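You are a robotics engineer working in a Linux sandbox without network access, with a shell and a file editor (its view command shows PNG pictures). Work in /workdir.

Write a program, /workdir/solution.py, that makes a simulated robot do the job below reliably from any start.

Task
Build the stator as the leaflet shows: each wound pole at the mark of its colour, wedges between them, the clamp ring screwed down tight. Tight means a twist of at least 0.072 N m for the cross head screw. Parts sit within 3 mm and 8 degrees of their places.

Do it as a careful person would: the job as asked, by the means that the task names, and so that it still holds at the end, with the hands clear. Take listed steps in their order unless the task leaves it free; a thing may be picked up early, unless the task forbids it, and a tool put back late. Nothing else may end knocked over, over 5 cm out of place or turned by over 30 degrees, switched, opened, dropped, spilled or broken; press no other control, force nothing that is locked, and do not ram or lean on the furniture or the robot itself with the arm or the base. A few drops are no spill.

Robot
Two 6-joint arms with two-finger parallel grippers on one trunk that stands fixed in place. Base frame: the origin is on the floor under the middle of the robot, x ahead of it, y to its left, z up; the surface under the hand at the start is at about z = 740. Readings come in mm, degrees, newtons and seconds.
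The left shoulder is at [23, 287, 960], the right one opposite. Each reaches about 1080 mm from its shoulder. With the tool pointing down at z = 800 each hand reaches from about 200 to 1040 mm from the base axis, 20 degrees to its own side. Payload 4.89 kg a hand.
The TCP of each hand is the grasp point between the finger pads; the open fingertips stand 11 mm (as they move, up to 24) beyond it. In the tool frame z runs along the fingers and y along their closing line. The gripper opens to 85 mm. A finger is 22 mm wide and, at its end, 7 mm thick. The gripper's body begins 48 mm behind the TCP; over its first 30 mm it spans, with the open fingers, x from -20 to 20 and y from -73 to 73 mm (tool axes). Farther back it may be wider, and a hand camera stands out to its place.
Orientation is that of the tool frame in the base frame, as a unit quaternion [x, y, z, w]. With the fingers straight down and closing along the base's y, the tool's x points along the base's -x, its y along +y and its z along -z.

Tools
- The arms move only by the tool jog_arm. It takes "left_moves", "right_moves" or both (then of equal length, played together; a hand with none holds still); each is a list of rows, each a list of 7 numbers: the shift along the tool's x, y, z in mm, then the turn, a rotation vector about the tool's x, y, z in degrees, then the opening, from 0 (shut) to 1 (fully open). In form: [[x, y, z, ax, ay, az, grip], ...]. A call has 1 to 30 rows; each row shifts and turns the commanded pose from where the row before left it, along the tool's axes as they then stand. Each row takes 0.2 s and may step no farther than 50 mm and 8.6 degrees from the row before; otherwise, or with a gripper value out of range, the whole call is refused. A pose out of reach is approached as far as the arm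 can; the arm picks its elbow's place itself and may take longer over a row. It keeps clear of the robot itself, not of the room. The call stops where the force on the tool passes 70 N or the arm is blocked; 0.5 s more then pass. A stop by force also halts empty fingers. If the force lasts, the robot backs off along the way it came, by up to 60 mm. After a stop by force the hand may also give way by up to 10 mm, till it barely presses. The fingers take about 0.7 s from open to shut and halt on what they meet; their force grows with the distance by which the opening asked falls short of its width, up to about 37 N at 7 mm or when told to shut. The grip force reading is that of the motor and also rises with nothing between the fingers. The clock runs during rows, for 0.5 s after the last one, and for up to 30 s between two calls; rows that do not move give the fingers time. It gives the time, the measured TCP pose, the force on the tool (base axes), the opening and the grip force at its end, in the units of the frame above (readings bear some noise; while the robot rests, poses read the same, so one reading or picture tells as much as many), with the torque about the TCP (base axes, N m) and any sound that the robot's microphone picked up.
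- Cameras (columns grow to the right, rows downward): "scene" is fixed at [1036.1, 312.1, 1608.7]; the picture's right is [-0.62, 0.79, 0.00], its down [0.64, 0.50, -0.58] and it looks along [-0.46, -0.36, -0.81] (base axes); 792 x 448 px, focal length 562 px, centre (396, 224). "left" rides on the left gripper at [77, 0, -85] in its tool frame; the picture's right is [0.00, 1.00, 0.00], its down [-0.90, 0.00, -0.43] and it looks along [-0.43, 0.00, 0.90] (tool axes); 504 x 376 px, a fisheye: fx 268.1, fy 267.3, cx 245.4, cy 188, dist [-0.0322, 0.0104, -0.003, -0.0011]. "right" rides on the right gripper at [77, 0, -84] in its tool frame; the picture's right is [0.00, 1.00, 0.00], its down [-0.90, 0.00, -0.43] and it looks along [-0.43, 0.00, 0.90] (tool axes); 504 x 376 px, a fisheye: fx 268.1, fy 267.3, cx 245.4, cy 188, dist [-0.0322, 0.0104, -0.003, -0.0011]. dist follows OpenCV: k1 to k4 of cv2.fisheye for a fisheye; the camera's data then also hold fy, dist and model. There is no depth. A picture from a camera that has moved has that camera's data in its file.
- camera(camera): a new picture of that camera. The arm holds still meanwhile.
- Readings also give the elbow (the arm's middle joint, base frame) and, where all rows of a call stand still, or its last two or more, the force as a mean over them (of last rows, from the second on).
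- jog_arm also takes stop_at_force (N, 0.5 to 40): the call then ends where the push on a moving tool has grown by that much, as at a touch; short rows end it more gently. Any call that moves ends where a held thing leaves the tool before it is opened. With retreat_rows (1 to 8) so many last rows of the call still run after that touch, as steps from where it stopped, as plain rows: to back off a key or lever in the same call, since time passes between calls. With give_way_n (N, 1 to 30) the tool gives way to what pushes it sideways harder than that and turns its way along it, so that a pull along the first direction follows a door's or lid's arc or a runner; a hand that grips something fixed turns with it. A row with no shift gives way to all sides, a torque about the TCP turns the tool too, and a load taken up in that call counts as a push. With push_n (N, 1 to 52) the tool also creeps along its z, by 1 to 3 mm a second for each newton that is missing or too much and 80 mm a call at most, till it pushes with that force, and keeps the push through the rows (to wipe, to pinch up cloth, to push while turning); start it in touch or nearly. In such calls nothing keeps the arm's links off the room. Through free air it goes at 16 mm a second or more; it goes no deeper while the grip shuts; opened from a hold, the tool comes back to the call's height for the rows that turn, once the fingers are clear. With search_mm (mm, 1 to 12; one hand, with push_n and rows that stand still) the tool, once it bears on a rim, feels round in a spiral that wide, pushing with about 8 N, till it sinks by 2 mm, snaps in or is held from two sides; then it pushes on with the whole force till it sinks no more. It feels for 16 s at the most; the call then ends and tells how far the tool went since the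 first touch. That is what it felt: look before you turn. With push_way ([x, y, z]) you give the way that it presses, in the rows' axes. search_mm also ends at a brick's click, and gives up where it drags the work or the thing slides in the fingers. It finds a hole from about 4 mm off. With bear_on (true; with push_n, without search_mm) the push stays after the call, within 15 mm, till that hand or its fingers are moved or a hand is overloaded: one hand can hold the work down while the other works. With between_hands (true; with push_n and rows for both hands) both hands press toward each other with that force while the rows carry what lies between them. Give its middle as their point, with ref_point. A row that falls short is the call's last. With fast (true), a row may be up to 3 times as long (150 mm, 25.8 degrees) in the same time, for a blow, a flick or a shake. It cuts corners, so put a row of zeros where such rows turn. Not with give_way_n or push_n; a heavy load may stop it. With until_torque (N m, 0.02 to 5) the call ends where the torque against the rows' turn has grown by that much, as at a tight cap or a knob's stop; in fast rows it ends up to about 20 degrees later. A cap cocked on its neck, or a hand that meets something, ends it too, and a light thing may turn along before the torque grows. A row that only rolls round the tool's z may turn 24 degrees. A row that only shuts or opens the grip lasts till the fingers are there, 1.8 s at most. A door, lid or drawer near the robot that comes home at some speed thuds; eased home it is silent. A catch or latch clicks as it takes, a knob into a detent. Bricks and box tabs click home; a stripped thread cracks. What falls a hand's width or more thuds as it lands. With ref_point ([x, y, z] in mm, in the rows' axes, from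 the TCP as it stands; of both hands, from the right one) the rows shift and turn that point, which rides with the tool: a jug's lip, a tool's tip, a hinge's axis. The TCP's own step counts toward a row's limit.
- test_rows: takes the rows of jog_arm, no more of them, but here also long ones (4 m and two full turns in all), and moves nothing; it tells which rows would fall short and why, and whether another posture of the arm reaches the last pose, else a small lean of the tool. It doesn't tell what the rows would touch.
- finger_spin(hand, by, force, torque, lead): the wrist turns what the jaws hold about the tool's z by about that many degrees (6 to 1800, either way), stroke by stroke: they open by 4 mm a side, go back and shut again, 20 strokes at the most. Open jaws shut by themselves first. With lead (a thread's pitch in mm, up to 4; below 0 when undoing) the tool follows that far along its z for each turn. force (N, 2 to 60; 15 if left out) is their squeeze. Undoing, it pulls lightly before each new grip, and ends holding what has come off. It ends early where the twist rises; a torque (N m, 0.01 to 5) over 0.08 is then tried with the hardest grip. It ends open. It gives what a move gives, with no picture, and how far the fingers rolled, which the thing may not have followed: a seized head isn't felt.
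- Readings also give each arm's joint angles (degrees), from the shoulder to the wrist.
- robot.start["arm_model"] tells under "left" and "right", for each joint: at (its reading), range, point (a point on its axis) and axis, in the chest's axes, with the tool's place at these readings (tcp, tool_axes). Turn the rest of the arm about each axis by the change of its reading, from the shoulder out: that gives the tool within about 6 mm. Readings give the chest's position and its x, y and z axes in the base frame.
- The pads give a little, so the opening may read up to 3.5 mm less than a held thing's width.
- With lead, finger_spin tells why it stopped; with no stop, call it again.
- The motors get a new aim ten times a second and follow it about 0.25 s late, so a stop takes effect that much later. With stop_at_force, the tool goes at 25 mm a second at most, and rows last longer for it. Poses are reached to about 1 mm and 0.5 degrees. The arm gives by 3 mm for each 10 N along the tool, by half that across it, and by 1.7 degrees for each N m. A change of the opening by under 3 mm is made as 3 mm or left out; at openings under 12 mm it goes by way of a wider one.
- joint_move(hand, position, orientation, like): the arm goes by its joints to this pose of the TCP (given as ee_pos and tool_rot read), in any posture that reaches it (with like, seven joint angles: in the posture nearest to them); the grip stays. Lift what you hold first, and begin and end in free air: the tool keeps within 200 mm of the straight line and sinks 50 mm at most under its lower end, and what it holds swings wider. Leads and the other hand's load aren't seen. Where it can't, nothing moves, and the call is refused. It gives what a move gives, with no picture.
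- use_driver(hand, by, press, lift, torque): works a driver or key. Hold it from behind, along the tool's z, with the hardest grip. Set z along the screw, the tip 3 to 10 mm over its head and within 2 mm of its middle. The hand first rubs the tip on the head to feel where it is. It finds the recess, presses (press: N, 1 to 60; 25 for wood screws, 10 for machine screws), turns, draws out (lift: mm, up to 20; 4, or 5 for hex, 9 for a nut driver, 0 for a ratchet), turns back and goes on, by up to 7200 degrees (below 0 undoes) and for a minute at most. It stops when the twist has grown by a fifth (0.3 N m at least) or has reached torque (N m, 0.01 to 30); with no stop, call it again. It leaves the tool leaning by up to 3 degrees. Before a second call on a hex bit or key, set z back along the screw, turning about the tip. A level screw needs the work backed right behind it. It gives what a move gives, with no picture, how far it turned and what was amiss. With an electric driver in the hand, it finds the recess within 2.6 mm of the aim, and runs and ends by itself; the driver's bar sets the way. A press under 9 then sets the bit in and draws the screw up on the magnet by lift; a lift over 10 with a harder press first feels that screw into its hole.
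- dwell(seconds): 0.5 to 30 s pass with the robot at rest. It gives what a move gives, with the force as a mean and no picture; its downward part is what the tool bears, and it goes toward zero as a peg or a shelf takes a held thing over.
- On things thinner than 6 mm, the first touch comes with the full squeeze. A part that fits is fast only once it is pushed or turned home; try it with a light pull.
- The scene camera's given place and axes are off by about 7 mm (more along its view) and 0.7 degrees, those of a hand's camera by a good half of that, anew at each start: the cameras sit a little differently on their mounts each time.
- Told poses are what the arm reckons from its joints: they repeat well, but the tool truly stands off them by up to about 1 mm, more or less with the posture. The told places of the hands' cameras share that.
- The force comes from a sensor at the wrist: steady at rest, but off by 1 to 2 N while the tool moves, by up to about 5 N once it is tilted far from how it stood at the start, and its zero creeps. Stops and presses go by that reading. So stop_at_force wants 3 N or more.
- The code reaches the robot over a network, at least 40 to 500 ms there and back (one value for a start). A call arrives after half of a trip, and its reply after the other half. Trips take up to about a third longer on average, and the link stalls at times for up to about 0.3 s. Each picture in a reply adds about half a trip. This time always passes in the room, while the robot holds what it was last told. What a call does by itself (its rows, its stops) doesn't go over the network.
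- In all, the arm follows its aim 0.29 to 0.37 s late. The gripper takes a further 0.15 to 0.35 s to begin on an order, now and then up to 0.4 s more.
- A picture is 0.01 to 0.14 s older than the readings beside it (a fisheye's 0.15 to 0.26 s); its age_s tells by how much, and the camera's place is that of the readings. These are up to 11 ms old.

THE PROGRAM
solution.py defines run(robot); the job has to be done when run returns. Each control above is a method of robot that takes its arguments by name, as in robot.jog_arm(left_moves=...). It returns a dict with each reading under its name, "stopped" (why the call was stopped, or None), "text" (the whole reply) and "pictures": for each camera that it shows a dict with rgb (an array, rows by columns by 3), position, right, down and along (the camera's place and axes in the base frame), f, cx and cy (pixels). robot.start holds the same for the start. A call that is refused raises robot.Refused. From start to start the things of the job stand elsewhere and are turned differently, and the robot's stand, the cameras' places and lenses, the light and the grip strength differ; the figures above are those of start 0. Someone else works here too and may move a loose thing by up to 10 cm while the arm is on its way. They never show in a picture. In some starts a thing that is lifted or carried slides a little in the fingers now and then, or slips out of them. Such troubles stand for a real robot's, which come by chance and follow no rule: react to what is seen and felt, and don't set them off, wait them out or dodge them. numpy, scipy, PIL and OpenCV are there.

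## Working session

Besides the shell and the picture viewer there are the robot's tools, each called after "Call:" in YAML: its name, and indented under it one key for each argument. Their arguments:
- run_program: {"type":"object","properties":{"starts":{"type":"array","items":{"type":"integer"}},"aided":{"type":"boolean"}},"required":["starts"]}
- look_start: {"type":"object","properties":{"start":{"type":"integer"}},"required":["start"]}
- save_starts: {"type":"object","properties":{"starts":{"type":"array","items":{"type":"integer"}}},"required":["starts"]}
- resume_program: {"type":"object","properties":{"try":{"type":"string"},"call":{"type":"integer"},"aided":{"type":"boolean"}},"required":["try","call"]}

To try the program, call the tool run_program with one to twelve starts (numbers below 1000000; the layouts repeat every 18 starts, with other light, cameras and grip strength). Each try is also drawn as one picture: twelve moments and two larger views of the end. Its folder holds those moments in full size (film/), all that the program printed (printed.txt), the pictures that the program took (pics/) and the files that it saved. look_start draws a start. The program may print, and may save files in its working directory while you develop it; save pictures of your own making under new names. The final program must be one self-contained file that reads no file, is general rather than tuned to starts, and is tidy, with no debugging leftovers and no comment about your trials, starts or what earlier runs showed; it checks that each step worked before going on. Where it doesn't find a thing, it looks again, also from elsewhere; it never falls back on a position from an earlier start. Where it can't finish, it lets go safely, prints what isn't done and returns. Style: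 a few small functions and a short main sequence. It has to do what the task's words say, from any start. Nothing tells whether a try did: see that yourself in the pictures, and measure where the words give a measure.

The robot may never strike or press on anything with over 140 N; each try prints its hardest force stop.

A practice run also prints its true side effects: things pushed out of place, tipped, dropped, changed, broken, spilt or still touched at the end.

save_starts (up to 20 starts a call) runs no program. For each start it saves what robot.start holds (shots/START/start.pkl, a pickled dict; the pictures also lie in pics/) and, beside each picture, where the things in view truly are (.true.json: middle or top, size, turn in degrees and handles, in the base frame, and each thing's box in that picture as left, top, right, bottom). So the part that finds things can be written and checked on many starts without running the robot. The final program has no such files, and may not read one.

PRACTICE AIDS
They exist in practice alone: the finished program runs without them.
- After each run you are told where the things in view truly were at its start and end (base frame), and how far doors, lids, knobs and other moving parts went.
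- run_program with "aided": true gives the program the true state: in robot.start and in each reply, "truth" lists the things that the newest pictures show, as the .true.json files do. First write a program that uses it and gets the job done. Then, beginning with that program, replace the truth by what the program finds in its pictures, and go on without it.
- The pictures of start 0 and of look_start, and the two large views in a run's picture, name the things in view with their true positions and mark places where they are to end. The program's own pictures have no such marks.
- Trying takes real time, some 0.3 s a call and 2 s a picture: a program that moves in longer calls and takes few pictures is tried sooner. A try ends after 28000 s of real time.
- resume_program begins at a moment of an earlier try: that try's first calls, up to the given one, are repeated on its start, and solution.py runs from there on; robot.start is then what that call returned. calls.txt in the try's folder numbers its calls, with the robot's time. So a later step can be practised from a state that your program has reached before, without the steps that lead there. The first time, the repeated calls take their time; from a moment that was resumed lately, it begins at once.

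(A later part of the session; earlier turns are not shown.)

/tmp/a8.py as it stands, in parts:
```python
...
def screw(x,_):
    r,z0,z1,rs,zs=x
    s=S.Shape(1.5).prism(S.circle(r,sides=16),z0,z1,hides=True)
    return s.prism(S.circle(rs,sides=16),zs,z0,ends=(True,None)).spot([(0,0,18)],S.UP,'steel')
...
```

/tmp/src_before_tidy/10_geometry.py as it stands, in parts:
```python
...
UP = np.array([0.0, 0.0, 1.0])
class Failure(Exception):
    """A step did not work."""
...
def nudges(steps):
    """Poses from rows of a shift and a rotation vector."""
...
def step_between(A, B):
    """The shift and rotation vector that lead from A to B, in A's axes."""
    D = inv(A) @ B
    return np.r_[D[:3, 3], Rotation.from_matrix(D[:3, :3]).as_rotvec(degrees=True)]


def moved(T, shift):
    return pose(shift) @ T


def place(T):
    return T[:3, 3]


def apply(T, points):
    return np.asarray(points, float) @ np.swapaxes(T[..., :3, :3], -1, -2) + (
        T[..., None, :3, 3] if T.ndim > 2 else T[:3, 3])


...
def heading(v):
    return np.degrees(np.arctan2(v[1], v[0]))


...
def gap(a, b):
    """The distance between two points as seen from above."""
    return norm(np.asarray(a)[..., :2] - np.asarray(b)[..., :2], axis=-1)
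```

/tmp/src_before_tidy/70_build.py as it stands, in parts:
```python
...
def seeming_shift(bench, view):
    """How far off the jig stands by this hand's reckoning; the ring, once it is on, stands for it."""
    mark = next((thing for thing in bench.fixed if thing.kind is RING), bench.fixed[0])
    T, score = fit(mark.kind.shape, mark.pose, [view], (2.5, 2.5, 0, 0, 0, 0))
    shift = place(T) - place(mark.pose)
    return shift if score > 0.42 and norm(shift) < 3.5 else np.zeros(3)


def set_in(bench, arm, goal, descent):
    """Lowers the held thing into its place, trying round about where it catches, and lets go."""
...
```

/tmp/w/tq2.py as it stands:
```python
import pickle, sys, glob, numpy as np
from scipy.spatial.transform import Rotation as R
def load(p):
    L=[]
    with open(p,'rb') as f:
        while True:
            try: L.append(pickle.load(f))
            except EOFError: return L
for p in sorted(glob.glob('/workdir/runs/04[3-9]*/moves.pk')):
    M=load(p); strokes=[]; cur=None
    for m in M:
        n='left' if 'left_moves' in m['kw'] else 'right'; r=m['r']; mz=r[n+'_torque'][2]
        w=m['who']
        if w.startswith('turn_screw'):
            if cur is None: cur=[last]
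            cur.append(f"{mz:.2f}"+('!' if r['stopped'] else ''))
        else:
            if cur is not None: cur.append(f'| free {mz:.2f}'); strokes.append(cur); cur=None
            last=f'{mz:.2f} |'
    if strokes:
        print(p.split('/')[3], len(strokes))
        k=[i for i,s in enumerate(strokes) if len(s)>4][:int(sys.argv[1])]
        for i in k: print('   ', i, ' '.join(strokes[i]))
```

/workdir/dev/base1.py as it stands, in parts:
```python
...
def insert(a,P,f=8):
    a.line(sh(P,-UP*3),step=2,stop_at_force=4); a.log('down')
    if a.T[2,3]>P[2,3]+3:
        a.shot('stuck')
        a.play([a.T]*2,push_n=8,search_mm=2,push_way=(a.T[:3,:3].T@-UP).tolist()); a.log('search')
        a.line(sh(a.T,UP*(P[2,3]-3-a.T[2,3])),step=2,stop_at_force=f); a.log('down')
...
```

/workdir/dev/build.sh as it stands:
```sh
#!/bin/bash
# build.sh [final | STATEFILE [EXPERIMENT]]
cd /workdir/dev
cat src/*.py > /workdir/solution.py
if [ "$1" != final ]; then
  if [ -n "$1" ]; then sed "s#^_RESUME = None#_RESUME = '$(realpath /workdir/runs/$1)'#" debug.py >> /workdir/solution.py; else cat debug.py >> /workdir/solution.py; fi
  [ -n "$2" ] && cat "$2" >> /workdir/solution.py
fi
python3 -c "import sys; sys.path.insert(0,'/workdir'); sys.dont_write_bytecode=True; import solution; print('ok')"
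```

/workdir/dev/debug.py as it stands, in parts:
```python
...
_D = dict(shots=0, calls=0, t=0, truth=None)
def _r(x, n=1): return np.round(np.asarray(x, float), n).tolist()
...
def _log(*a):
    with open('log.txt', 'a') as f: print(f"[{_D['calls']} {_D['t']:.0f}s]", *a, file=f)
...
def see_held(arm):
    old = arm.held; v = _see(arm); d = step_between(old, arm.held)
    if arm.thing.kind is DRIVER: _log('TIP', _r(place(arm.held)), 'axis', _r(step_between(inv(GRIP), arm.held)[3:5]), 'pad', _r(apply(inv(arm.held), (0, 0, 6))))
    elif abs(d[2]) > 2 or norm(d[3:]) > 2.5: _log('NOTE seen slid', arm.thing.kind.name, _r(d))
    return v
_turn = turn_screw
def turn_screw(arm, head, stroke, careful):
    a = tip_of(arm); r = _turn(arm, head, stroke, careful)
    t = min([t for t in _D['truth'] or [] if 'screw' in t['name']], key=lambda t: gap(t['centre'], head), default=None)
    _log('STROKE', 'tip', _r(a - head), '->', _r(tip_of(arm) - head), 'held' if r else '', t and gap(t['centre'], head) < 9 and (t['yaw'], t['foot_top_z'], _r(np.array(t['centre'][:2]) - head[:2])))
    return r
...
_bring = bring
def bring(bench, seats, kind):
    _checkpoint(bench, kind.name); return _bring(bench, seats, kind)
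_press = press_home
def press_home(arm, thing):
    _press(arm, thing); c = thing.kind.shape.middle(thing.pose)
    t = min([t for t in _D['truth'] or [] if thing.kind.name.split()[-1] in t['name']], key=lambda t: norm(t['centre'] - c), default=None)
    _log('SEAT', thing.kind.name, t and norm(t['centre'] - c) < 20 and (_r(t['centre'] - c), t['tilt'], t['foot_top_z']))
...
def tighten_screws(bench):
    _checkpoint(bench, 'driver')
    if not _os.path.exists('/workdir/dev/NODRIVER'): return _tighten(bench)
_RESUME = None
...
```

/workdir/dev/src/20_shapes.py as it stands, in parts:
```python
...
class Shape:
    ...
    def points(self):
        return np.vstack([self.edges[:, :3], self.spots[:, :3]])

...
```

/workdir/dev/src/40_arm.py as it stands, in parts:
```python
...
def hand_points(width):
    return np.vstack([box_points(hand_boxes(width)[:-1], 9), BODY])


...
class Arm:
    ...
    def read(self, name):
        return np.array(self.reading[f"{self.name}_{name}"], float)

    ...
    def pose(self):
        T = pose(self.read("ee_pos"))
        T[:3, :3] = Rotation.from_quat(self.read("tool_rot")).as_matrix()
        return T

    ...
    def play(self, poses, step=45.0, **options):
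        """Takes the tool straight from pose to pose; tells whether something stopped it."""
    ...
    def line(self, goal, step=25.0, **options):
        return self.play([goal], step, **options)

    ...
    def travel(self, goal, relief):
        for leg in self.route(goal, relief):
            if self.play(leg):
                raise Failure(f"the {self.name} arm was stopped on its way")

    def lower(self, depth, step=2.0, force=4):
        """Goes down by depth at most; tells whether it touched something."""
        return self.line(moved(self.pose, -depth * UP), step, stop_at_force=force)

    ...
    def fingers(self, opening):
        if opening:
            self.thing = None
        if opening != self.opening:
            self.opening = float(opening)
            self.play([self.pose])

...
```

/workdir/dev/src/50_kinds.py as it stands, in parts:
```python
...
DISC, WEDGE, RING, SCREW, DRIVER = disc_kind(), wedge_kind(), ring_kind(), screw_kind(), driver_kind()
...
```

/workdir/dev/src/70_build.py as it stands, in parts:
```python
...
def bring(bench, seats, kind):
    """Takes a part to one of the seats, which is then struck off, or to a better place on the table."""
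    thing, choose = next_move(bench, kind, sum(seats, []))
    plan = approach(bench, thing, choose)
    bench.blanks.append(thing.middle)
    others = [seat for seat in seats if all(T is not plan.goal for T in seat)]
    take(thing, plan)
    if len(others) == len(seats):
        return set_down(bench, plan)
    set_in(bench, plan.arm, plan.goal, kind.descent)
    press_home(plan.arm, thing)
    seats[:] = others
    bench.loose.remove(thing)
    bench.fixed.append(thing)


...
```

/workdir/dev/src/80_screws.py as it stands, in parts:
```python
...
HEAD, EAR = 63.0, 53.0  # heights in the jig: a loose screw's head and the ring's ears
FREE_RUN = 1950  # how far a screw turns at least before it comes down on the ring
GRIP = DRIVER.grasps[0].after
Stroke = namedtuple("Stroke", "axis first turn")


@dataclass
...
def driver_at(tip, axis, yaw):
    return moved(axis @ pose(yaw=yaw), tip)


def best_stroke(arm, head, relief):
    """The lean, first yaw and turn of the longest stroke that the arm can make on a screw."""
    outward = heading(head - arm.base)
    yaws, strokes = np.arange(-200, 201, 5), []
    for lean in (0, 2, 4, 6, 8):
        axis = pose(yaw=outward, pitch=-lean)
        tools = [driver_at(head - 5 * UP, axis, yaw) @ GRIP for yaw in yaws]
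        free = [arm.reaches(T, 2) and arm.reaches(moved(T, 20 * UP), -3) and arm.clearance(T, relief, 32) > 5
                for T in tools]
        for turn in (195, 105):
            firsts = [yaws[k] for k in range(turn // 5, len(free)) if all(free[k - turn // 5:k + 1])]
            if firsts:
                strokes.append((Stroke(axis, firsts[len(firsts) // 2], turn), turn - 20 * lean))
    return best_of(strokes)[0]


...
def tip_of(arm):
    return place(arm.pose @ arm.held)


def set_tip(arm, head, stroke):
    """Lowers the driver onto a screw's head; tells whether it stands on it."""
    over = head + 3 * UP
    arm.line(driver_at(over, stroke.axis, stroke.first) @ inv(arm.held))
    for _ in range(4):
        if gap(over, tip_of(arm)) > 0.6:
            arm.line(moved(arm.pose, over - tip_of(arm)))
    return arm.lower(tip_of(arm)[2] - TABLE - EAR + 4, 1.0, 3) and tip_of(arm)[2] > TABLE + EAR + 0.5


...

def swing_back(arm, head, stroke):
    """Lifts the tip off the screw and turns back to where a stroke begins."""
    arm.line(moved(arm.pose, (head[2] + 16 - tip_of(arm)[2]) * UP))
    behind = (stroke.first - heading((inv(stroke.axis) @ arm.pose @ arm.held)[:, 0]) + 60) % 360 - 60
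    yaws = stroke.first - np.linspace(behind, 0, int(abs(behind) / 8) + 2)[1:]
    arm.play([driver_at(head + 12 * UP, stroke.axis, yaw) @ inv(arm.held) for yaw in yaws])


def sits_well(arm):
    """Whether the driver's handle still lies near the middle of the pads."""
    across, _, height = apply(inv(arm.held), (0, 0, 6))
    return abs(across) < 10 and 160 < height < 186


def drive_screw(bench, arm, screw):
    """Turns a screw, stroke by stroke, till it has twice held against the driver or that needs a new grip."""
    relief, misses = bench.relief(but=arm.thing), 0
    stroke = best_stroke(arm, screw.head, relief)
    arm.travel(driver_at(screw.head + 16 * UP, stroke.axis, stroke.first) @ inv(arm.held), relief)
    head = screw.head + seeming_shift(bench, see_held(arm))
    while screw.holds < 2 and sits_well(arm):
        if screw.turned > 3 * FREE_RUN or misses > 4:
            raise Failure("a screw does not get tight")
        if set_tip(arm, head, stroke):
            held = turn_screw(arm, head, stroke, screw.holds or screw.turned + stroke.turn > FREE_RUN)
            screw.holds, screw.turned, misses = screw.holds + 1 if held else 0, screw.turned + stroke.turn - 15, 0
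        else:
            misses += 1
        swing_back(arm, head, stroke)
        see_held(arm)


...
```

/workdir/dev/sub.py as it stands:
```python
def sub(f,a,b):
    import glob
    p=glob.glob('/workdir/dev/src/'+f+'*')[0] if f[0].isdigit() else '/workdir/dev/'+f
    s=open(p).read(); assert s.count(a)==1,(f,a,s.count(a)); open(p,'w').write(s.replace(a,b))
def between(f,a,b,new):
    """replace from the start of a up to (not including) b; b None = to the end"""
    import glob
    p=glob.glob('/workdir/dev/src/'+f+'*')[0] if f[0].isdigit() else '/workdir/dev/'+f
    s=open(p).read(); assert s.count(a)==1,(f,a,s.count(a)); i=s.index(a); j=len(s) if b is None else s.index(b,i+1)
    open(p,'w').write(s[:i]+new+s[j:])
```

```bash
cd /workdir; cat dev/src/20* | head -230
```

```text
# ------------------------------------------------------------------ shapes

WALNUT = np.array([100, 79, 63])  # the table's colour

# Each colour's bounds. Brightness and chroma count against the table's; richness is the chroma against that around.
LIT = (0.18, 99)
COLOURS = {"red": dict(hue=(-10, 14), saturation=(0.48, 9), brightness=LIT),
           "yellow": dict(hue=(39, 65), saturation=(0.45, 9), brightness=LIT),
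           "blue": dict(hue=(204, 248), saturation=(0.33, 9), brightness=LIT),
           "green": dict(hue=(105, 165), saturation=(0.3, 9), brightness=LIT),
           "wood": dict(hue=(13, 39), saturation=(0.23, 0.72), brightness=LIT),
           "pine": dict(hue=(20, 58), saturation=(0.25, 0.8), brightness=(1.25, 99), chroma=(1.35, 99)),
           "grey": dict(saturation=(-9, 0.23), brightness=LIT),
           "steel": dict(richness=(-9, 0.62)),
           "dark": dict(saturation=(-9, 0.42), brightness=(-9, 0.75))}
BLUR = dict(hue=6, saturation=0.1, brightness=0.35, chroma=0.6, richness=0.3)  # of those bounds


def circle(radius, centre=(0, 0), sides=24):
    return np.array([polar(radius, a)[:2] + centre[:2] for a in np.arange(sides) * 360 / sides])


def rectangle(x0, x1, half):
    return np.array([(x0, -half), (x1, -half), (x1, half), (x0, half)], float)


def turned(outline, angle):
    return np.asarray(outline, float) @ pose(yaw=angle)[:2, :2].T


def along(a, b, spacing):
    n = max(1, round(norm(b - a) / spacing))
    return a + np.outer((np.arange(n) + 0.5) / n, b - a)


class Shape:
    """How a thing looks: points on its edges, coloured spots, and boxes that hide them."""

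    def __init__(self, spacing):
        self.spacing = spacing
        self.edges = np.zeros((0, 13))  # point, direction, the two faces' normals, smooth
        self.spots = np.zeros((0, 7))  # point, normal, colour
        self.boxes = np.zeros((0, 2, 3))

    def edge(self, a, b, face, other, smooth=False):
        rows = [np.r_[p, unit(b - a), face, other, smooth] for p in along(a, b, self.spacing)]
        self.edges = np.vstack([self.edges, *rows])

    def spot(self, points, normal, colour):
        if colour:
            rows = [np.r_[p, normal, list(COLOURS).index(colour)] for p in points]
            self.spots = np.vstack([self.spots, *rows])
        return self

    def paint(self, outline, z, colour=None):
        """A flat outline that runs anticlockwise round its colour."""
        corners = np.c_[outline, np.full(len(outline), z)]
        for a, b in zip(corners, np.roll(corners, -1, 0)):
            self.edge(a, b, UP, UP)
            self.spot(along(a, b, 2 * self.spacing) + 2 * np.cross(UP, unit(b - a)), UP, colour)
        return self

    def prism(self, outline, low, high, colour=None, hides=False, taper=1.0, ends=(True, True)):
        """An upright prism whose top is the outline times taper; a clockwise outline makes a hole."""
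        feet = np.c_[outline, np.full(len(outline), low)]
        heads = np.c_[np.multiply(outline, taper), np.full(len(outline), high)]
        sides = unit(np.cross(np.roll(feet, -1, 0) - feet, heads - feet))
        for k, side in enumerate(sides):
            after = (k + 1) % len(sides)
            self.edge(feet[k], heads[k], side, sides[k - 1], side @ sides[k - 1] > 0.85)
            for corners, way, sharp in zip((feet, heads), (-UP, UP), ends):
                if sharp is not None:
                    self.edge(corners[k], corners[after], side, way if sharp else side)
                if sharp:
                    self.spot(along(corners[k], corners[after], 2 * self.spacing) - 2 * side, way, colour)
            if high - low > 10:
                for foot, head in zip(*(along(c[k], c[after], 2 * self.spacing) for c in (feet, heads))):
                    self.spot(along(foot, head, 2 * self.spacing), side, colour)
        if hides:
            self.boxes = np.vstack([self.boxes, [[feet.min(0) + 0.3, heads.max(0) - 0.3]]])
        return self

    @property
    def points(self):
        return np.vstack([self.edges[:, :3], self.spots[:, :3]])

    def middle(self, T):
        """The middle of the shape's axis when its pose is T."""
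        return apply(T, (0, 0, (self.edges[:, 2].min() + self.edges[:, 2].max()) / 2))

    def lying(self, roll, pitch=90):
        """Its pose when it lies along the x axis, rolled about its own."""
        T = pose(pitch=pitch) @ pose(yaw=roll)
        return moved(T, (-self.middle(T)[0], 0, -apply(T, self.points)[:, 2].min()))


POLE_ANGLES = {"red": (0, 180), "yellow": (60, 240), "blue": (120, 300)}
LUG_ANGLES, LUG_RADIUS, BORE, RIM = (30, 150, 270), 76.0, 67.1, 48.0


def jig_shape():
    shape = Shape(5).paint(circle(BORE, sides=72), RIM).paint(rectangle(-92, 92, 92), 8)
    slot = [(51, -14.5), (51, -4.5), (58.6, -7.1), (58.6, 7.1), (51, 4.5), (51, 14.5)]
    shape.paint(np.vstack([turned(slot, a) for a in range(0, 360, 60)]), RIM)
    for colour, angles in POLE_ANGLES.items():
        for a in angles:
            shape.paint(circle(3.8, polar(62.7, a), 10), RIM, colour)
            shape.paint(turned(rectangle(74, 89, 9.2), a), 8, colour)
    for a in LUG_ANGLES:
        shape.paint(circle(8.4, polar(LUG_RADIUS, a), 12), RIM)
        shape.paint(circle(2.3, polar(LUG_RADIUS, a), 8), RIM)
    shape.boxes = np.array([[(-x, -y, 9), (x, y, RIM - 1)] for x, y in ((62, 25), (47, 47), (25, 62))])
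    return shape


def disc_shape():
    shape = Shape(6).prism(circle(48.5, sides=48), 0, 2, "grey").prism(circle(20.3), 2, 18, "grey")
    return shape.paint(circle(17), 18)


def pole_shape(colour):
    shape = Shape(3.5).prism(rectangle(-5.6, 5.6, 7.2), 44.5, 57, colour, True)
    shape.prism(rectangle(-9.4, -7.5, 15.6), 2, 43.2, colour).prism(rectangle(7.8, 9.5, 15.6), 2, 43.2, colour)
    for y in (-15.5, 15.5):
        shape.edge(np.array([-7.5, y, 4.2]), np.array([7.8, y, 4.2]), unit(np.array([0, y, 0])), -UP)
    shape.boxes = np.vstack([shape.boxes, [[(-9.1, -15, 5), (9.2, 15, 42.2)]]])
    shape.prism(rectangle(-14.5, -9.4, 11.7), 8, 38, "grey", True)
    return shape.prism([(9.5, -4.4), (17.2, -6.6), (17.2, 6.6), (9.5, 4.4)], 8, 38, "grey", True)


def wedge_shape():
    outline = np.array([(-6.8, 2.2), (-6.8, -2.2), (7, -10.1), (7, 10.1)])
    shape = Shape(2.5).prism(outline, 4, 55, "green", ends=(None, True))
    return shape.prism(0.8 * outline, 0, 4, taper=1.25, ends=(True, None))


def ring_shape():
    shape = Shape(6).prism(circle(67.3, sides=60), 0, 10, "grey").prism(circle(54, sides=48)[::-1], 0, 10, "grey")
    for a in LUG_ANGLES:
        shape.paint(circle(8.5, polar(LUG_RADIUS, a), 16), 5.5, "grey")
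        shape.paint(circle(3.2, polar(LUG_RADIUS, a), 10), 5.5)
    return shape


def screw_shape(bare=False):
    """A screw; only on the bare table does the colour of its sides set it off."""
    shape = Shape(1.5).prism(circle(4.25, sides=16), 13, 17.7, hides=not bare)
    shape.prism(circle(2.4, sides=16), 0.2, 13, ends=(True, None))
    if not bare:
        return shape.spot([(0, 0, 18)], UP, "steel")
    for a in range(0, 360, 30):
        sides = [polar(radius, a, z) for radius, z in ((2, 3), (2, 9), (3.9, 13.6), (3.9, 15.3), (3.9, 17))]
        shape.spot(sides, polar(1, a), "grey").spot([polar(2, a, 17.7)], UP, "grey")
    return shape


def driver_shape():
    shape = Shape(4).prism(circle(2.75, sides=16), 3, 98, ends=(False, None))
    shape.prism(circle(12.2), 103, 125.7, "red", ends=(False, False))
    shape.prism(circle(12), 125.7, 150, taper=1.3, ends=(None, None))
    shape.prism(circle(15.6), 150, 187.7, taper=1.04, ends=(None, False))
    return shape.prism(circle(16.2), 187.7, 202, "red", taper=0.9, ends=(None, True))


def driver_marks():
    """The driver's shaft and the borders of its colours, which look alike from all sides of its oval handle."""
    shape = Shape(4).prism(circle(2.75, sides=16), 4, 95, ends=(None, None))
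    borders = [(2.75, 3.3, 48, None, "dark"), (2.75, 15.5, 16, "dark", None), (11.7, 103.2, 24, None, "red"),
               (11.9, 125.7, 36, "red", "dark"), (16, 187.7, 72, "dark", "red")]
    for radius, z, sides, below, above in borders:
        corners = np.c_[circle(radius, sides=sides), np.full(sides, z)]
        for a, b in zip(corners, np.roll(corners, -1, 0)):
            side = unit((a + b) * (1, 1, 0))
            shape.edge(a, b, side, side)
            shape.spot([a - side - 2 * UP], side, below).spot([a - side + 3 * UP], side, above)
    return shape


def stand_shape():
    shape = Shape(4).prism(circle(17.2), 5.5, 61.3, ends=(None, True)).paint(circle(9.2, sides=16), 61.3)
    shape.boxes = np.array([[(-14, -14, 6.5), (14, 14, 60)]])
    return shape.paint(circle(26.2, sides=32), 5.5)


def leaflet_shape():
    """The leaflet's face, which leans back from its foot on the x axis."""
    shape, rise, normal = Shape(15), np.array([0, -134.0, 265]), unit(np.array([0, 265.0, 134]))
    left, right = np.array([-210.0, 0, 0]), np.array([210.0, 0, 0])
    for a, b in ((left, right), (left, left + rise), (right, right + rise), (left + rise, right + rise)):
        shape.edge(a, b, normal, normal)
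    for foot in along(left, right, 20):
        shape.spot(along(foot, foot + rise, 20), normal, "grey")
        shape.spot([foot + (0, y, 0) for y in (6, 14, 22)], UP, "wood")
    return shape
```

```bash
cd /workdir; cp -r dev/src /tmp/src_049; cat > /tmp/w/e1.py <<'E'
import sys; sys.path.insert(0,'/workdir/dev')
from sub import sub, between
between('80', 'def turn_screw(', 'def swing_back(', '''def idle_twists(arm, head, stroke):
    """What the wrist reads at each step of a stroke in free air, as its zero shifts with the way that it points."""
    twists = []
    for yaw in stroke.yaws[::-1]:
        arm.line(driver_at(head + 16 * UP, stroke.axis, yaw) @ inv(arm.held))
        twists.insert(0, arm.read("torque")[2])
    return np.array(twists)


def turn_screw(arm, head, stroke, idle, careful):
    """One stroke, which also rights the driver in the fingers; tells whether the screw held against it."""
    tip, grip = np.r_[head[:2], tip_of(arm)[2]], apply(inv(arm.held), (0, 0, 6))
    askew = np.r_[0, 0, 0, step_between(arm.held, inv(GRIP))[3:5], 0]
    helds = arm.held @ pose(grip) @ nudges(np.outer(np.linspace(0, 1, len(idle)), askew)) @ pose(-grip)
    size = 1 if careful else len(idle) - 1
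    for first in range(0, len(idle) - 1, size):
        tip[2], last = tip_of(arm)[2], first + size
        poses = [driver_at(tip, stroke.axis, stroke.yaws[k]) @ inv(helds[k]) for k in range(first + 1, last + 1)]
        most = 0.45 + idle[first:last + 1].max() - idle[first]
        stopped = arm.play(poses, push_n=10, push_way=(-arm.held[:3, 2]).tolist(), until_torque=most)
        arm.held = helds[last]
        if stopped or careful and arm.read("torque")[2] - idle[last] > TIGHT:
            arm.line(arm.pose @ arm.held @ pose(yaw=8) @ inv(arm.held))
            return careful
    return False


''')
sub('80', '''FREE_RUN = 1950  # how far a screw turns at least before it comes down on the ring
GRIP = DRIVER.grasps[0].after
Stroke = namedtuple("Stroke", "axis first turn")
''', '''FREE_RUN = 1950  # how far a screw turns at least before it comes down on the ring
TIGHT = 0.28  # the twist to tighten to: the 0.072 N m asked for, and well more than the sensor's noise on top
GRIP = DRIVER.grasps[0].after
Stroke = namedtuple("Stroke", "axis yaws")
''')
sub('80', '''"""The lean, first yaw and turn of the longest stroke that the arm can make on a screw."""''', '''"""The lean and the yaws of the longest stroke that the arm can make on a screw."""''')
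sub('80', '''                strokes.append((Stroke(axis, firsts[len(firsts) // 2], turn), turn - 20 * lean))''',
'''                strokes.append((Stroke(axis, firsts[len(firsts) // 2] - np.arange(0, turn + 1, 15)), turn - 20 * lean))''')
sub('80', '''    arm.line(driver_at(over, stroke.axis, stroke.first) @ inv(arm.held))''', '''    arm.line(driver_at(over, stroke.axis, stroke.yaws[0]) @ inv(arm.held))''')
sub('80', '''    behind = (stroke.first - heading((inv(stroke.axis) @ arm.pose @ arm.held)[:, 0]) + 60) % 360 - 60
    yaws = stroke.first - np.linspace(behind, 0, int(abs(behind) / 8) + 2)[1:]''',
'''    behind = (stroke.yaws[0] - heading((inv(stroke.axis) @ arm.pose @ arm.held)[:, 0]) + 60) % 360 - 60
    yaws = stroke.yaws[0] - np.linspace(behind, 0, int(abs(behind) / 8) + 2)[1:]''')
between('80', '''    stroke = best_stroke(arm, screw.head, relief)
    arm.travel''', '''        else:
            misses += 1''', '''    stroke = best_stroke(arm, screw.head, relief)
    arm.travel(driver_at(screw.head + 16 * UP, stroke.axis, stroke.yaws[-1]) @ inv(arm.held), relief)
    idle, turn = idle_twists(arm, screw.head, stroke), np.ptp(stroke.yaws)
    head = screw.head + seeming_shift(bench, see_held(arm))
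    while screw.holds < 2 and sits_well(arm):
        if screw.turned > 3 * FREE_RUN or misses > 4:
            raise Failure("a screw does not get tight")
        if set_tip(arm, head, stroke):
            held = turn_screw(arm, head, stroke, idle, screw.turned + turn > FREE_RUN)
            screw.holds, screw.turned, misses = screw.holds + 1 if held else 0, screw.turned + turn - 15, 0
''')
between('70', 'def press_home(', 'def bring(', '''def press_home(arm, thing, over):
    """Feels for the thing's top from so far over it, and presses it down if it stands too high."""
    arm.fingers(0)
    hand = apply(arm.pose, hand_points(0))
    tip = hand[hand[:, 2] < hand[:, 2].min() + 1].mean(0)
    on_top = moved(arm.pose, min(apply(thing.pose, thing.kind.tops) - tip, key=norm))
    arm.line(moved(on_top, over * UP))
    for force in (4, 12, 25):
        arm.lower(arm.pose[2, 3] - on_top[2, 3] + 6, force=force)
        height = arm.pose[2, 3] - on_top[2, 3]
        if height < 2.5:
            break
    arm.line(moved(on_top, max(30, height + 10) * UP))
    if abs(height) > 3:
        raise Failure(f"the {thing.kind.name} does not sit in its place")


def build_in(bench, arm, goal):
    """Sets the held part into its seat and feels that it is there, also where it has slipped out right over that."""
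    thing, over = arm.thing, 22
    try:
        set_in(bench, arm, goal, thing.kind.descent)
    except Failure:
        if arm.thing or gap(place(arm.pose @ arm.held), place(goal)) > 15:
            raise
        arm.line(moved(arm.pose, 25 * UP))
        thing.pose, over = goal, thing.kind.descent.entry
    press_home(arm, thing, over)


''')
sub('70', '''    set_in(bench, plan.arm, plan.goal, kind.descent)
    press_home(plan.arm, thing)
''', '''    build_in(bench, plan.arm, plan.goal)
''')
sub('debug.py', '''def turn_screw(arm, head, stroke, careful):
    a = tip_of(arm); r = _turn(arm, head, stroke, careful)''', '''def turn_screw(arm, head, stroke, idle, careful):
    if _D.get('idle') is not idle: _D['idle'] = idle; _log('IDLE', _r(idle, 2))
    a = tip_of(arm); r = _turn(arm, head, stroke, idle, careful)''')
sub('debug.py', '''def press_home(arm, thing):
    _press(arm, thing);''', '''def press_home(arm, thing, over):
    if over != 22: _log('NOTE feeling for a slipped', thing.kind.name)
    _press(arm, thing, over);''')
E
python3 /tmp/w/e1.py; dev/build.sh 049_start6008/state445.pkl; sed -n 1,125p dev/src/80*
```

```text
ok


# ------------------------------------------------------------------ screwing

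HEAD, EAR = 63.0, 53.0  # heights in the jig: a loose screw's head and the ring's ears
FREE_RUN = 1950  # how far a screw turns at least before it comes down on the ring
TIGHT = 0.28  # the twist to tighten to: the 0.072 N m asked for, and well more than the sensor's noise on top
GRIP = DRIVER.grasps[0].after
Stroke = namedtuple("Stroke", "axis yaws")


@dataclass
class Screw:
    head: np.ndarray
    turned: float = 0.0
    holds: int = 0  # how many strokes in a row it has withstood


def driver_at(tip, axis, yaw):
    return moved(axis @ pose(yaw=yaw), tip)


def best_stroke(arm, head, relief):
    """The lean and the yaws of the longest stroke that the arm can make on a screw."""
    outward = heading(head - arm.base)
    yaws, strokes = np.arange(-200, 201, 5), []
    for lean in (0, 2, 4, 6, 8):
        axis = pose(yaw=outward, pitch=-lean)
        tools = [driver_at(head - 5 * UP, axis, yaw) @ GRIP for yaw in yaws]
        free = [arm.reaches(T, 2) and arm.reaches(moved(T, 20 * UP), -3) and arm.clearance(T, relief, 32) > 5
                for T in tools]
        for turn in (195, 105):
            firsts = [yaws[k] for k in range(turn // 5, len(free)) if all(free[k - turn // 5:k + 1])]
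            if firsts:
                strokes.append((Stroke(axis, firsts[len(firsts) // 2] - np.arange(0, turn + 1, 15)), turn - 20 * lean))
    return best_of(strokes)[0]


def driver_plan(bench, heads):
    """The nearest arm that reaches all the screws with the driver, and how it takes the driver."""
    driver, relief = bench.driver, bench.relief(but=bench.driver)
    for arm in sorted(bench.arms, key=lambda arm: gap(arm.base, place(driver.pose))):
        takes = [plan for plan in (Plan(arm, grasp, driver.pose) for grasp in DRIVER.grasps)
                 if can_take(plan, driver, relief) and arm.reaches(moved(driver.pose @ plan.grasp.before, 90 * UP), 3)]
        if takes and all(best_stroke(arm, head, relief) for head in heads):
            return min(takes, key=lambda plan: np.abs(arm.posture(driver.pose @ plan.grasp.before)[0][4:]).sum())
    return None


def tip_of(arm):
    return place(arm.pose @ arm.held)


def set_tip(arm, head, stroke):
    """Lowers the driver onto a screw's head; tells whether it stands on it."""
    over = head + 3 * UP
    arm.line(driver_at(over, stroke.axis, stroke.yaws[0]) @ inv(arm.held))
    for _ in range(4):
        if gap(over, tip_of(arm)) > 0.6:
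            arm.line(moved(arm.pose, over - tip_of(arm)))
    return arm.lower(tip_of(arm)[2] - TABLE - EAR + 4, 1.0, 3) and tip_of(arm)[2] > TABLE + EAR + 0.5


def idle_twists(arm, head, stroke):
    """What the wrist reads at each step of a stroke in free air, as its zero shifts with the way that it points."""
    twists = []
    for yaw in stroke.yaws[::-1]:
        arm.line(driver_at(head + 16 * UP, stroke.axis, yaw) @ inv(arm.held))
        twists.insert(0, arm.read("torque")[2])
    return np.array(twists)


def turn_screw(arm, head, stroke, idle, careful):
    """One stroke, which also rights the driver in the fingers; tells whether the screw held against it."""
    tip, grip = np.r_[head[:2], tip_of(arm)[2]], apply(inv(arm.held), (0, 0, 6))
    askew = np.r_[0, 0, 0, step_between(arm.held, inv(GRIP))[3:5], 0]
    helds = arm.held @ pose(grip) @ nudges(np.outer(np.linspace(0, 1, len(idle)), askew)) @ pose(-grip)
    size = 1 if careful else len(idle) - 1
    for first in range(0, len(idle) - 1, size):
        tip[2], last = tip_of(arm)[2], first + size
        poses = [driver_at(tip, stroke.axis, stroke.yaws[k]) @ inv(helds[k]) for k in range(first + 1, last + 1)]
        most = 0.45 + idle[first:last + 1].max() - idle[first]
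        stopped = arm.play(poses, push_n=10, push_way=(-arm.held[:3, 2]).tolist(), until_torque=most)
        arm.held = helds[last]
        if stopped or careful and arm.read("torque")[2] - idle[last] > TIGHT:
            arm.line(arm.pose @ arm.held @ pose(yaw=8) @ inv(arm.held))
            return careful
    return False


def swing_back(arm, head, stroke):
    """Lifts the tip off the screw and turns back to where a stroke begins."""
    arm.line(moved(arm.pose, (head[2] + 16 - tip_of(arm)[2]) * UP))
    behind = (stroke.yaws[0] - heading((inv(stroke.axis) @ arm.pose @ arm.held)[:, 0]) + 60) % 360 - 60
    yaws = stroke.yaws[0] - np.linspace(behind, 0, int(abs(behind) / 8) + 2)[1:]
    arm.play([driver_at(head + 12 * UP, stroke.axis, yaw) @ inv(arm.held) for yaw in yaws])


def sits_well(arm):
    """Whether the driver's handle still lies near the middle of the pads."""
    across, _, height = apply(inv(arm.held), (0, 0, 6))
    return abs(across) < 10 and 160 < height < 186


def drive_screw(bench, arm, screw):
    """Turns a screw, stroke by stroke, till it has twice held against the driver or that needs a new grip."""
    relief, misses = bench.relief(but=arm.thing), 0
    stroke = best_stroke(arm, screw.head, relief)
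    arm.travel(driver_at(screw.head + 16 * UP, stroke.axis, stroke.yaws[-1]) @ inv(arm.held), relief)
    idle, turn = idle_twists(arm, screw.head, stroke), np.ptp(stroke.yaws)
    head = screw.head + seeming_shift(bench, see_held(arm))
    while screw.holds < 2 and sits_well(arm):
        if screw.turned > 3 * FREE_RUN or misses > 4:
            raise Failure("a screw does not get tight")
        if set_tip(arm, head, stroke):
            held = turn_screw(arm, head, stroke, idle, screw.turned + turn > FREE_RUN)
            screw.holds, screw.turned, misses = screw.holds + 1 if held else 0, screw.turned + turn - 15, 0
        else:
            misses += 1
        swing_back(arm, head, stroke)
        see_held(arm)


def pick_up_driver(bench):
    """Puts the fallen driver into its stand, or turns it on the table so that a hand can."""
```

```bash
cd /workdir; cat > /tmp/w/st.py <<'E'
import pickle, sys, glob, re, collections
def load(p):
    L=[]
    with open(p,'rb') as f:
        while True:
            try: L.append(pickle.load(f))
            except EOFError: return L
C=collections.Counter()
for p in sorted(glob.glob('/workdir/runs/0[34]*/moves.pk')):
    for m in load(p):
        if m['r']['stopped']: C[(m['who'], re.sub(r'[\d.]+','N',m['r']['stopped']).replace('left hand','hand').replace('right hand','hand')[:120])]+=1
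for k,v in sorted(C.items()): print(v,k)
E
python3 /tmp/w/st.py
```

```text
45 ('feel_down/jog', 'stopped in row N (hand): it sank and bears again, or is held from two sides; the commanded pose is now the measured one')
2012 ('lower/jog', "stopped in row N (hand): the force on the tool changed by as much as was asked; the commanded pose now lies on the row's")
1 ('set_in/jog', 'stopped in row N (hand): the held thing left the tool; the commanded pose is now the measured one')
19 ('take/jog', "stopped in row N (hand): the force on the tool changed by as much as was asked; the commanded pose now lies on the row's")
14 ('take/jog', 'stopped in row N (hand): the held thing left the tool; the commanded pose is now the measured one')
14 ('travel/jog', 'stopped in row N (hand): the held thing left the tool; the commanded pose is now the measured one')
32 ('turn_screw/jog', 'stopped in row N (hand): the torque grew by the amount asked; the commanded pose is now the measured one')
```

Call:
resume_program:
  try: "049_start6008"
  call: 445
  aided: true

```text
start 6008: the program ran to its end; ended at 1645 s after 530 calls; force stops 0; side effects: none; picture: runs/050_start6008/film.png
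truly, at the start (base frame, mm): insulating disc middle [905.0, -214.0, 749.0], turned 87.0 degrees; red wound pole middle [792.0, -36.0, 768.0], turned -102.0 degrees; yellow wound pole middle [854.0, 13.0, 768.0], turned -101.0 degrees; blue wound pole middle [1051.0, -140.0, 768.0], turned -76.0 degrees; red wound pole middle [741.0, 55.0, 768.0], turned -94.0 degrees; yellow wound pole middle [861.0, -77.0, 768.0], turned -119.0 degrees; blue wound pole middle [995.0, 29.0, 768.0], turned -112.0 degrees; slot wedge middle [550.0, -45.0, 771.0], turned -90.0 degrees; slot wedge middle [500.0, -45.0, 771.0], turned -90.0 degrees; slot wedge middle [450.0, -45.0, 771.0], turned -90.0 degrees; slot wedge middle [550.0, -95.0, 771.0], turned -90.0 degrees; slot wedge middle [500.0, -95.0, 771.0], turned -90.0 degrees; slot wedge middle [450.0, -95.0, 771.0], turned -90.0 degrees; clamp ring middle [502.0, -243.0, 745.0], turned -128.0 degrees; cross head screw middle [556.0, 25.0, 753.0], turned 180.0 degrees; cross head screw middle [520.0, 25.0, 753.0], turned 180.0 degrees
truly, at the end (base frame, mm): insulating disc middle [710.0, -165.0, 757.0], turned 88.0 degrees; red wound pole middle [668.0, -165.0, 778.0], turned 180.0 degrees; yellow wound pole middle [731.0, -128.0, 778.0], turned 60.0 degrees; blue wound pole middle [689.0, -128.0, 778.0], turned 120.0 degrees; red wound pole middle [752.0, -165.0, 778.0], turned -1.0 degrees; yellow wound pole middle [689.0, -202.0, 778.0], turned -121.0 degrees; blue wound pole middle [731.0, -201.0, 778.0], turned -61.0 degrees; slot wedge middle [672.0, -188.0, 777.0], turned -150.0 degrees; slot wedge middle [748.0, -187.0, 777.0], turned -30.0 degrees; slot wedge middle [672.0, -143.0, 777.0], turned 151.0 degrees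; slot wedge middle [711.0, -209.0, 777.0], turned -91.0 degrees; slot wedge middle [748.0, -143.0, 777.0], turned 30.0 degrees; slot wedge middle [711.0, -121.0, 777.0], turned 90.0 degrees; clamp ring middle [710.0, -174.0, 793.0], turned 180.0 degrees; cross head screw middle [776.0, -127.0, 789.0], turned 80.0 degrees
The stator is built and its screws are tight.
```

```bash
cd /workdir; grep -E 'IDLE|STROKE|FAIL' runs/050_start6008/log.txt | cut -c1-170; sed -i "s#runs/04\[3-9\]\*#runs/'+sys.argv[2]+'*#" /tmp/w/tq2.py; python3 /tmp/w/tq2.py 20 050
```

```text
[474 742s] IDLE [-0.29, -0.31, -0.26, -0.06, 0.07, 0.17, 0.24, 0.38, 0.37, 0.29, 0.15, 0.14, 0.01, -0.09]
[475 749s] STROKE tip [0.7, -0.5, -0.7] -> [-1.2, 1.1, -3.8]  False
[482 767s] STROKE tip [-0.4, 0.4, -1.1] -> [0.3, -0.9, -1.7]  False
[492 786s] STROKE tip [0.3, 0.1, -1.4] -> [0.2, -0.9, -2.4]  False
[499 803s] STROKE tip [0.2, -0.3, -1.9] -> [0.9, -0.1, -5.5]  False
[505 820s] STROKE tip [-0.1, -1.2, -3.8] -> [0.1, 1.1, -5.5]  False
[511 836s] STROKE tip [-0.9, -1.2, -4.5] -> [0.5, -1.1, -6.5]  False
[519 856s] STROKE tip [-0.5, -0.1, -4.0] -> [-0.3, 0.1, -6.7]  False
[527 874s] STROKE tip [-0.4, 0.4, -3.4] -> [-0.7, -1.5, -4.4]  False
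[534 892s] STROKE tip [-0.5, -0.1, -4.9] -> [0.3, -0.8, -7.2]  False
[540 909s] STROKE tip [0.4, -1.1, -4.9] -> [-0.3, -0.6, -8.0]  False
[560 935s] STROKE tip [0.6, 0.7, -4.7] -> [0.1, 1.3, -8.4]  False
[579 960s] STROKE tip [0.0, -0.2, -4.9] -> [-0.1, 1.1, -8.6]  False
[588 975s] STROKE tip [-0.8, -1.3, -7.7] -> [1.2, 0.9, -8.7] held False
[606 994s] STROKE tip [0.5, -0.4, -5.1] -> [-0.9, 0.3, -8.5] held False
[629 1026s] IDLE [-0.26, -0.27, -0.16, -0.07, 0.03, 0.15, 0.29, 0.32, 0.34, 0.29, 0.16, 0.07, -0.1, -0.09]
[630 1032s] STROKE tip [-0.2, 0.1, -2.5] -> [1.1, 0.9, -4.2]  (5.0, [784.0, 802.0], [-0.2, -0.8])
[638 1050s] STROKE tip [0.2, -0.1, -2.6] -> [0.1, 1.8, -4.3]  (-175.0, [784.0, 802.0], [-0.2, -0.8])
[648 1070s] STROKE tip [0.1, -1.2, -3.7] -> [0.6, 2.2, -5.1]  (5.0, [784.0, 802.0], [-0.2, -0.8])
[655 1088s] STROKE tip [0.1, -0.9, -4.1] -> [0.5, 1.1, -5.8]  (-176.0, [783.0, 801.0], [-0.2, -0.8])
[661 1105s] STROKE tip [0.0, 0.3, -3.2] -> [0.6, -0.1, -5.7]  (4.0, [783.0, 801.0], [-0.2, -0.8])
[668 1122s] STROKE tip [0.3, -1.0, -4.8] -> [0.1, 0.7, -6.1]  (-176.0, [782.0, 800.0], [-0.2, -0.8])
[675 1140s] STROKE tip [-0.2, -0.8, -4.8] -> [0.5, -0.4, -6.2]  (4.0, [782.0, 800.0], [-0.2, -0.8])
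[683 1158s] STROKE tip [0.5, -0.3, -4.2] -> [0.1, 0.7, -6.7]  (-177.0, [782.0, 800.0], [-0.2, -0.8])
[691 1178s] STROKE tip [0.4, -1.0, -5.7] -> [0.3, 0.7, -7.4]  (3.0, [781.0, 799.0], [-0.2, -0.8])
[698 1196s] STROKE tip [0.4, -0.9, -5.9] -> [-0.1, 1.9, -7.5]  (-176.0, [781.0, 799.0], [-0.2, -0.8])
[719 1224s] STROKE tip [0.6, -0.6, -6.2] -> [-0.3, 0.3, -8.3]  (3.0, [780.0, 798.0], [-0.2, -0.8])
[738 1249s] STROKE tip [-0.2, -1.5, -6.8] -> [0.3, 0.4, -8.3]  (-177.0, [780.0, 798.0], [-0.2, -0.8])
[753 1270s] STROKE tip [0.1, -0.4, -6.9] -> [-1.4, 0.5, -8.6] held (88.0, [780.0, 798.0], [-0.2, -0.8])
[764 1285s] STROKE tip [0.4, -1.1, -7.2] -> [-0.1, 1.4, -8.3] held (74.0, [780.0, 798.0], [-0.2, -0.8])
[787 1314s] IDLE [-0.34, -0.25, -0.11, 0.03, 0.22, 0.33, 0.37, 0.42, 0.35, 0.24, 0.17, 0.04, -0.07, -0.08]
[788 1320s] STROKE tip [-0.2, 0.2, -2.7] -> [1.5, -1.5, -4.3]  (-7.0, [784.0, 802.0], [-0.3, 0.3])
[795 1337s] STROKE tip [-0.4, 0.3, -3.2] -> [0.5, -1.8, -5.0]  (174.0, [784.0, 802.0], [-0.3, 0.3])
[803 1354s] STROKE tip [0.1, 0.9, -3.2] -> [-0.8, -1.3, -4.9]  (-7.0, [784.0, 802.0], [-0.3, 0.3])
[809 1371s] STROKE tip [0.2, 0.5, -4.4] -> [-0.3, -2.3, -6.1]  (173.0, [783.0, 801.0], [-0.3, 0.3])
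[816 1388s] STROKE tip [0.1, 0.1, -4.2] -> [-0.9, -0.9, -5.9]  (-7.0, [783.0, 801.0], [-0.3, 0.3])
[823 1405s] STROKE tip [-0.0, -0.7, -2.9] -> [0.6, -1.3, -3.3]  (162.0, [782.0, 800.0], [-0.3, 0.3])
[830 1421s] STROKE tip [0.4, -0.1, -2.8] -> [0.4, -0.6, -3.6]  (-32.0, [782.0, 800.0], [-0.3, 0.3])
[837 1438s] STROKE tip [-0.3, 0.8, -5.9] -> [0.0, -1.6, -7.1]  (174.0, [782.0, 800.0], [-0.3, 0.3])
[844 1456s] STROKE tip [0.3, -0.0, -6.0] -> [0.6, -1.2, -7.7]  (-7.0, [781.0, 799.0], [-0.3, 0.3])
[854 1476s] STROKE tip [0.2, -0.1, -6.1] -> [0.3, -0.3, -7.3]  (173.0, [781.0, 799.0], [-0.3, 0.3])
[899 1539s] IDLE [-0.28, -0.18, -0.12, 0.04, 0.18, 0.31, 0.4, 0.38, 0.37, 0.29, 0.19, 0.01, -0.06, -0.03]
[912 1553s] STROKE tip [1.6, -0.7, -6.3] -> [0.4, -0.0, -8.0]  (-9.0, [780.0, 798.0], [1.5, -0.8])
[932 1579s] STROKE tip [-0.6, 0.3, -4.9] -> [-1.0, -1.0, -7.7]  (165.0, [780.0, 798.0], [1.5, -0.8])
[947 1599s] STROKE tip [1.4, -0.1, -7.6] -> [0.0, 0.2, -8.7] held (106.0, [780.0, 798.0], [1.5, -0.8])
[961 1616s] STROKE tip [0.1, -0.5, -5.6] -> [0.1, 0.6, -8.8] held (92.0, [780.0, 798.0], [1.5, -0.8])
050_start6008 42
    10 -0.30 | -0.30 -0.24 -0.16 0.01 0.15 0.28 0.36 0.33 0.31 0.21 0.15 0.05 -0.05 | free -0.08
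    11 -0.24 | -0.30 -0.26 -0.15 -0.02 0.16 0.25 0.30 0.33 0.29 0.21 0.18 0.11 0.14 | free -0.08
    12 -0.27 | -0.15 0.09 -0.32 | free -0.24
    13 -0.22 | -0.28 -0.19 -0.13 0.00 0.09 0.28 0.35 0.41 0.73 0.29 | free 0.26
    24 -0.32 | -0.21 -0.22 -0.04 0.10 0.23 0.34 0.41 0.39 0.35 0.21 0.10 -0.02 -0.14 | free -0.09
    25 -0.27 | -0.27 -0.10 -0.04 0.12 0.24 0.39 0.36 0.36 0.35 0.23 0.09 0.03 -0.04 | free -0.12
    26 -0.31 | -0.22 -0.16 -0.03 0.15 0.24 0.45 0.58 0.66 0.35 | free 0.37
    27 -0.27 | -0.30 -0.06 0.39 -0.15 | free -0.17
    38 -0.27 | -0.21 -0.15 0.05 0.22 0.27 0.44 0.44 0.38 0.29 0.20 0.16 0.03 0.01 | free -0.06
    39 -0.29 | -0.25 -0.07 0.08 0.19 0.34 0.43 0.43 0.37 0.35 0.23 0.09 0.02 -0.01 | free -0.05
    40 -0.25 | -0.26 -0.09 0.06 0.28 0.53 0.71 0.32 | free 0.36
    41 -0.35 | -0.24 -0.11 0.05 0.19 0.29 0.64 0.84 0.42 | free 0.43
```

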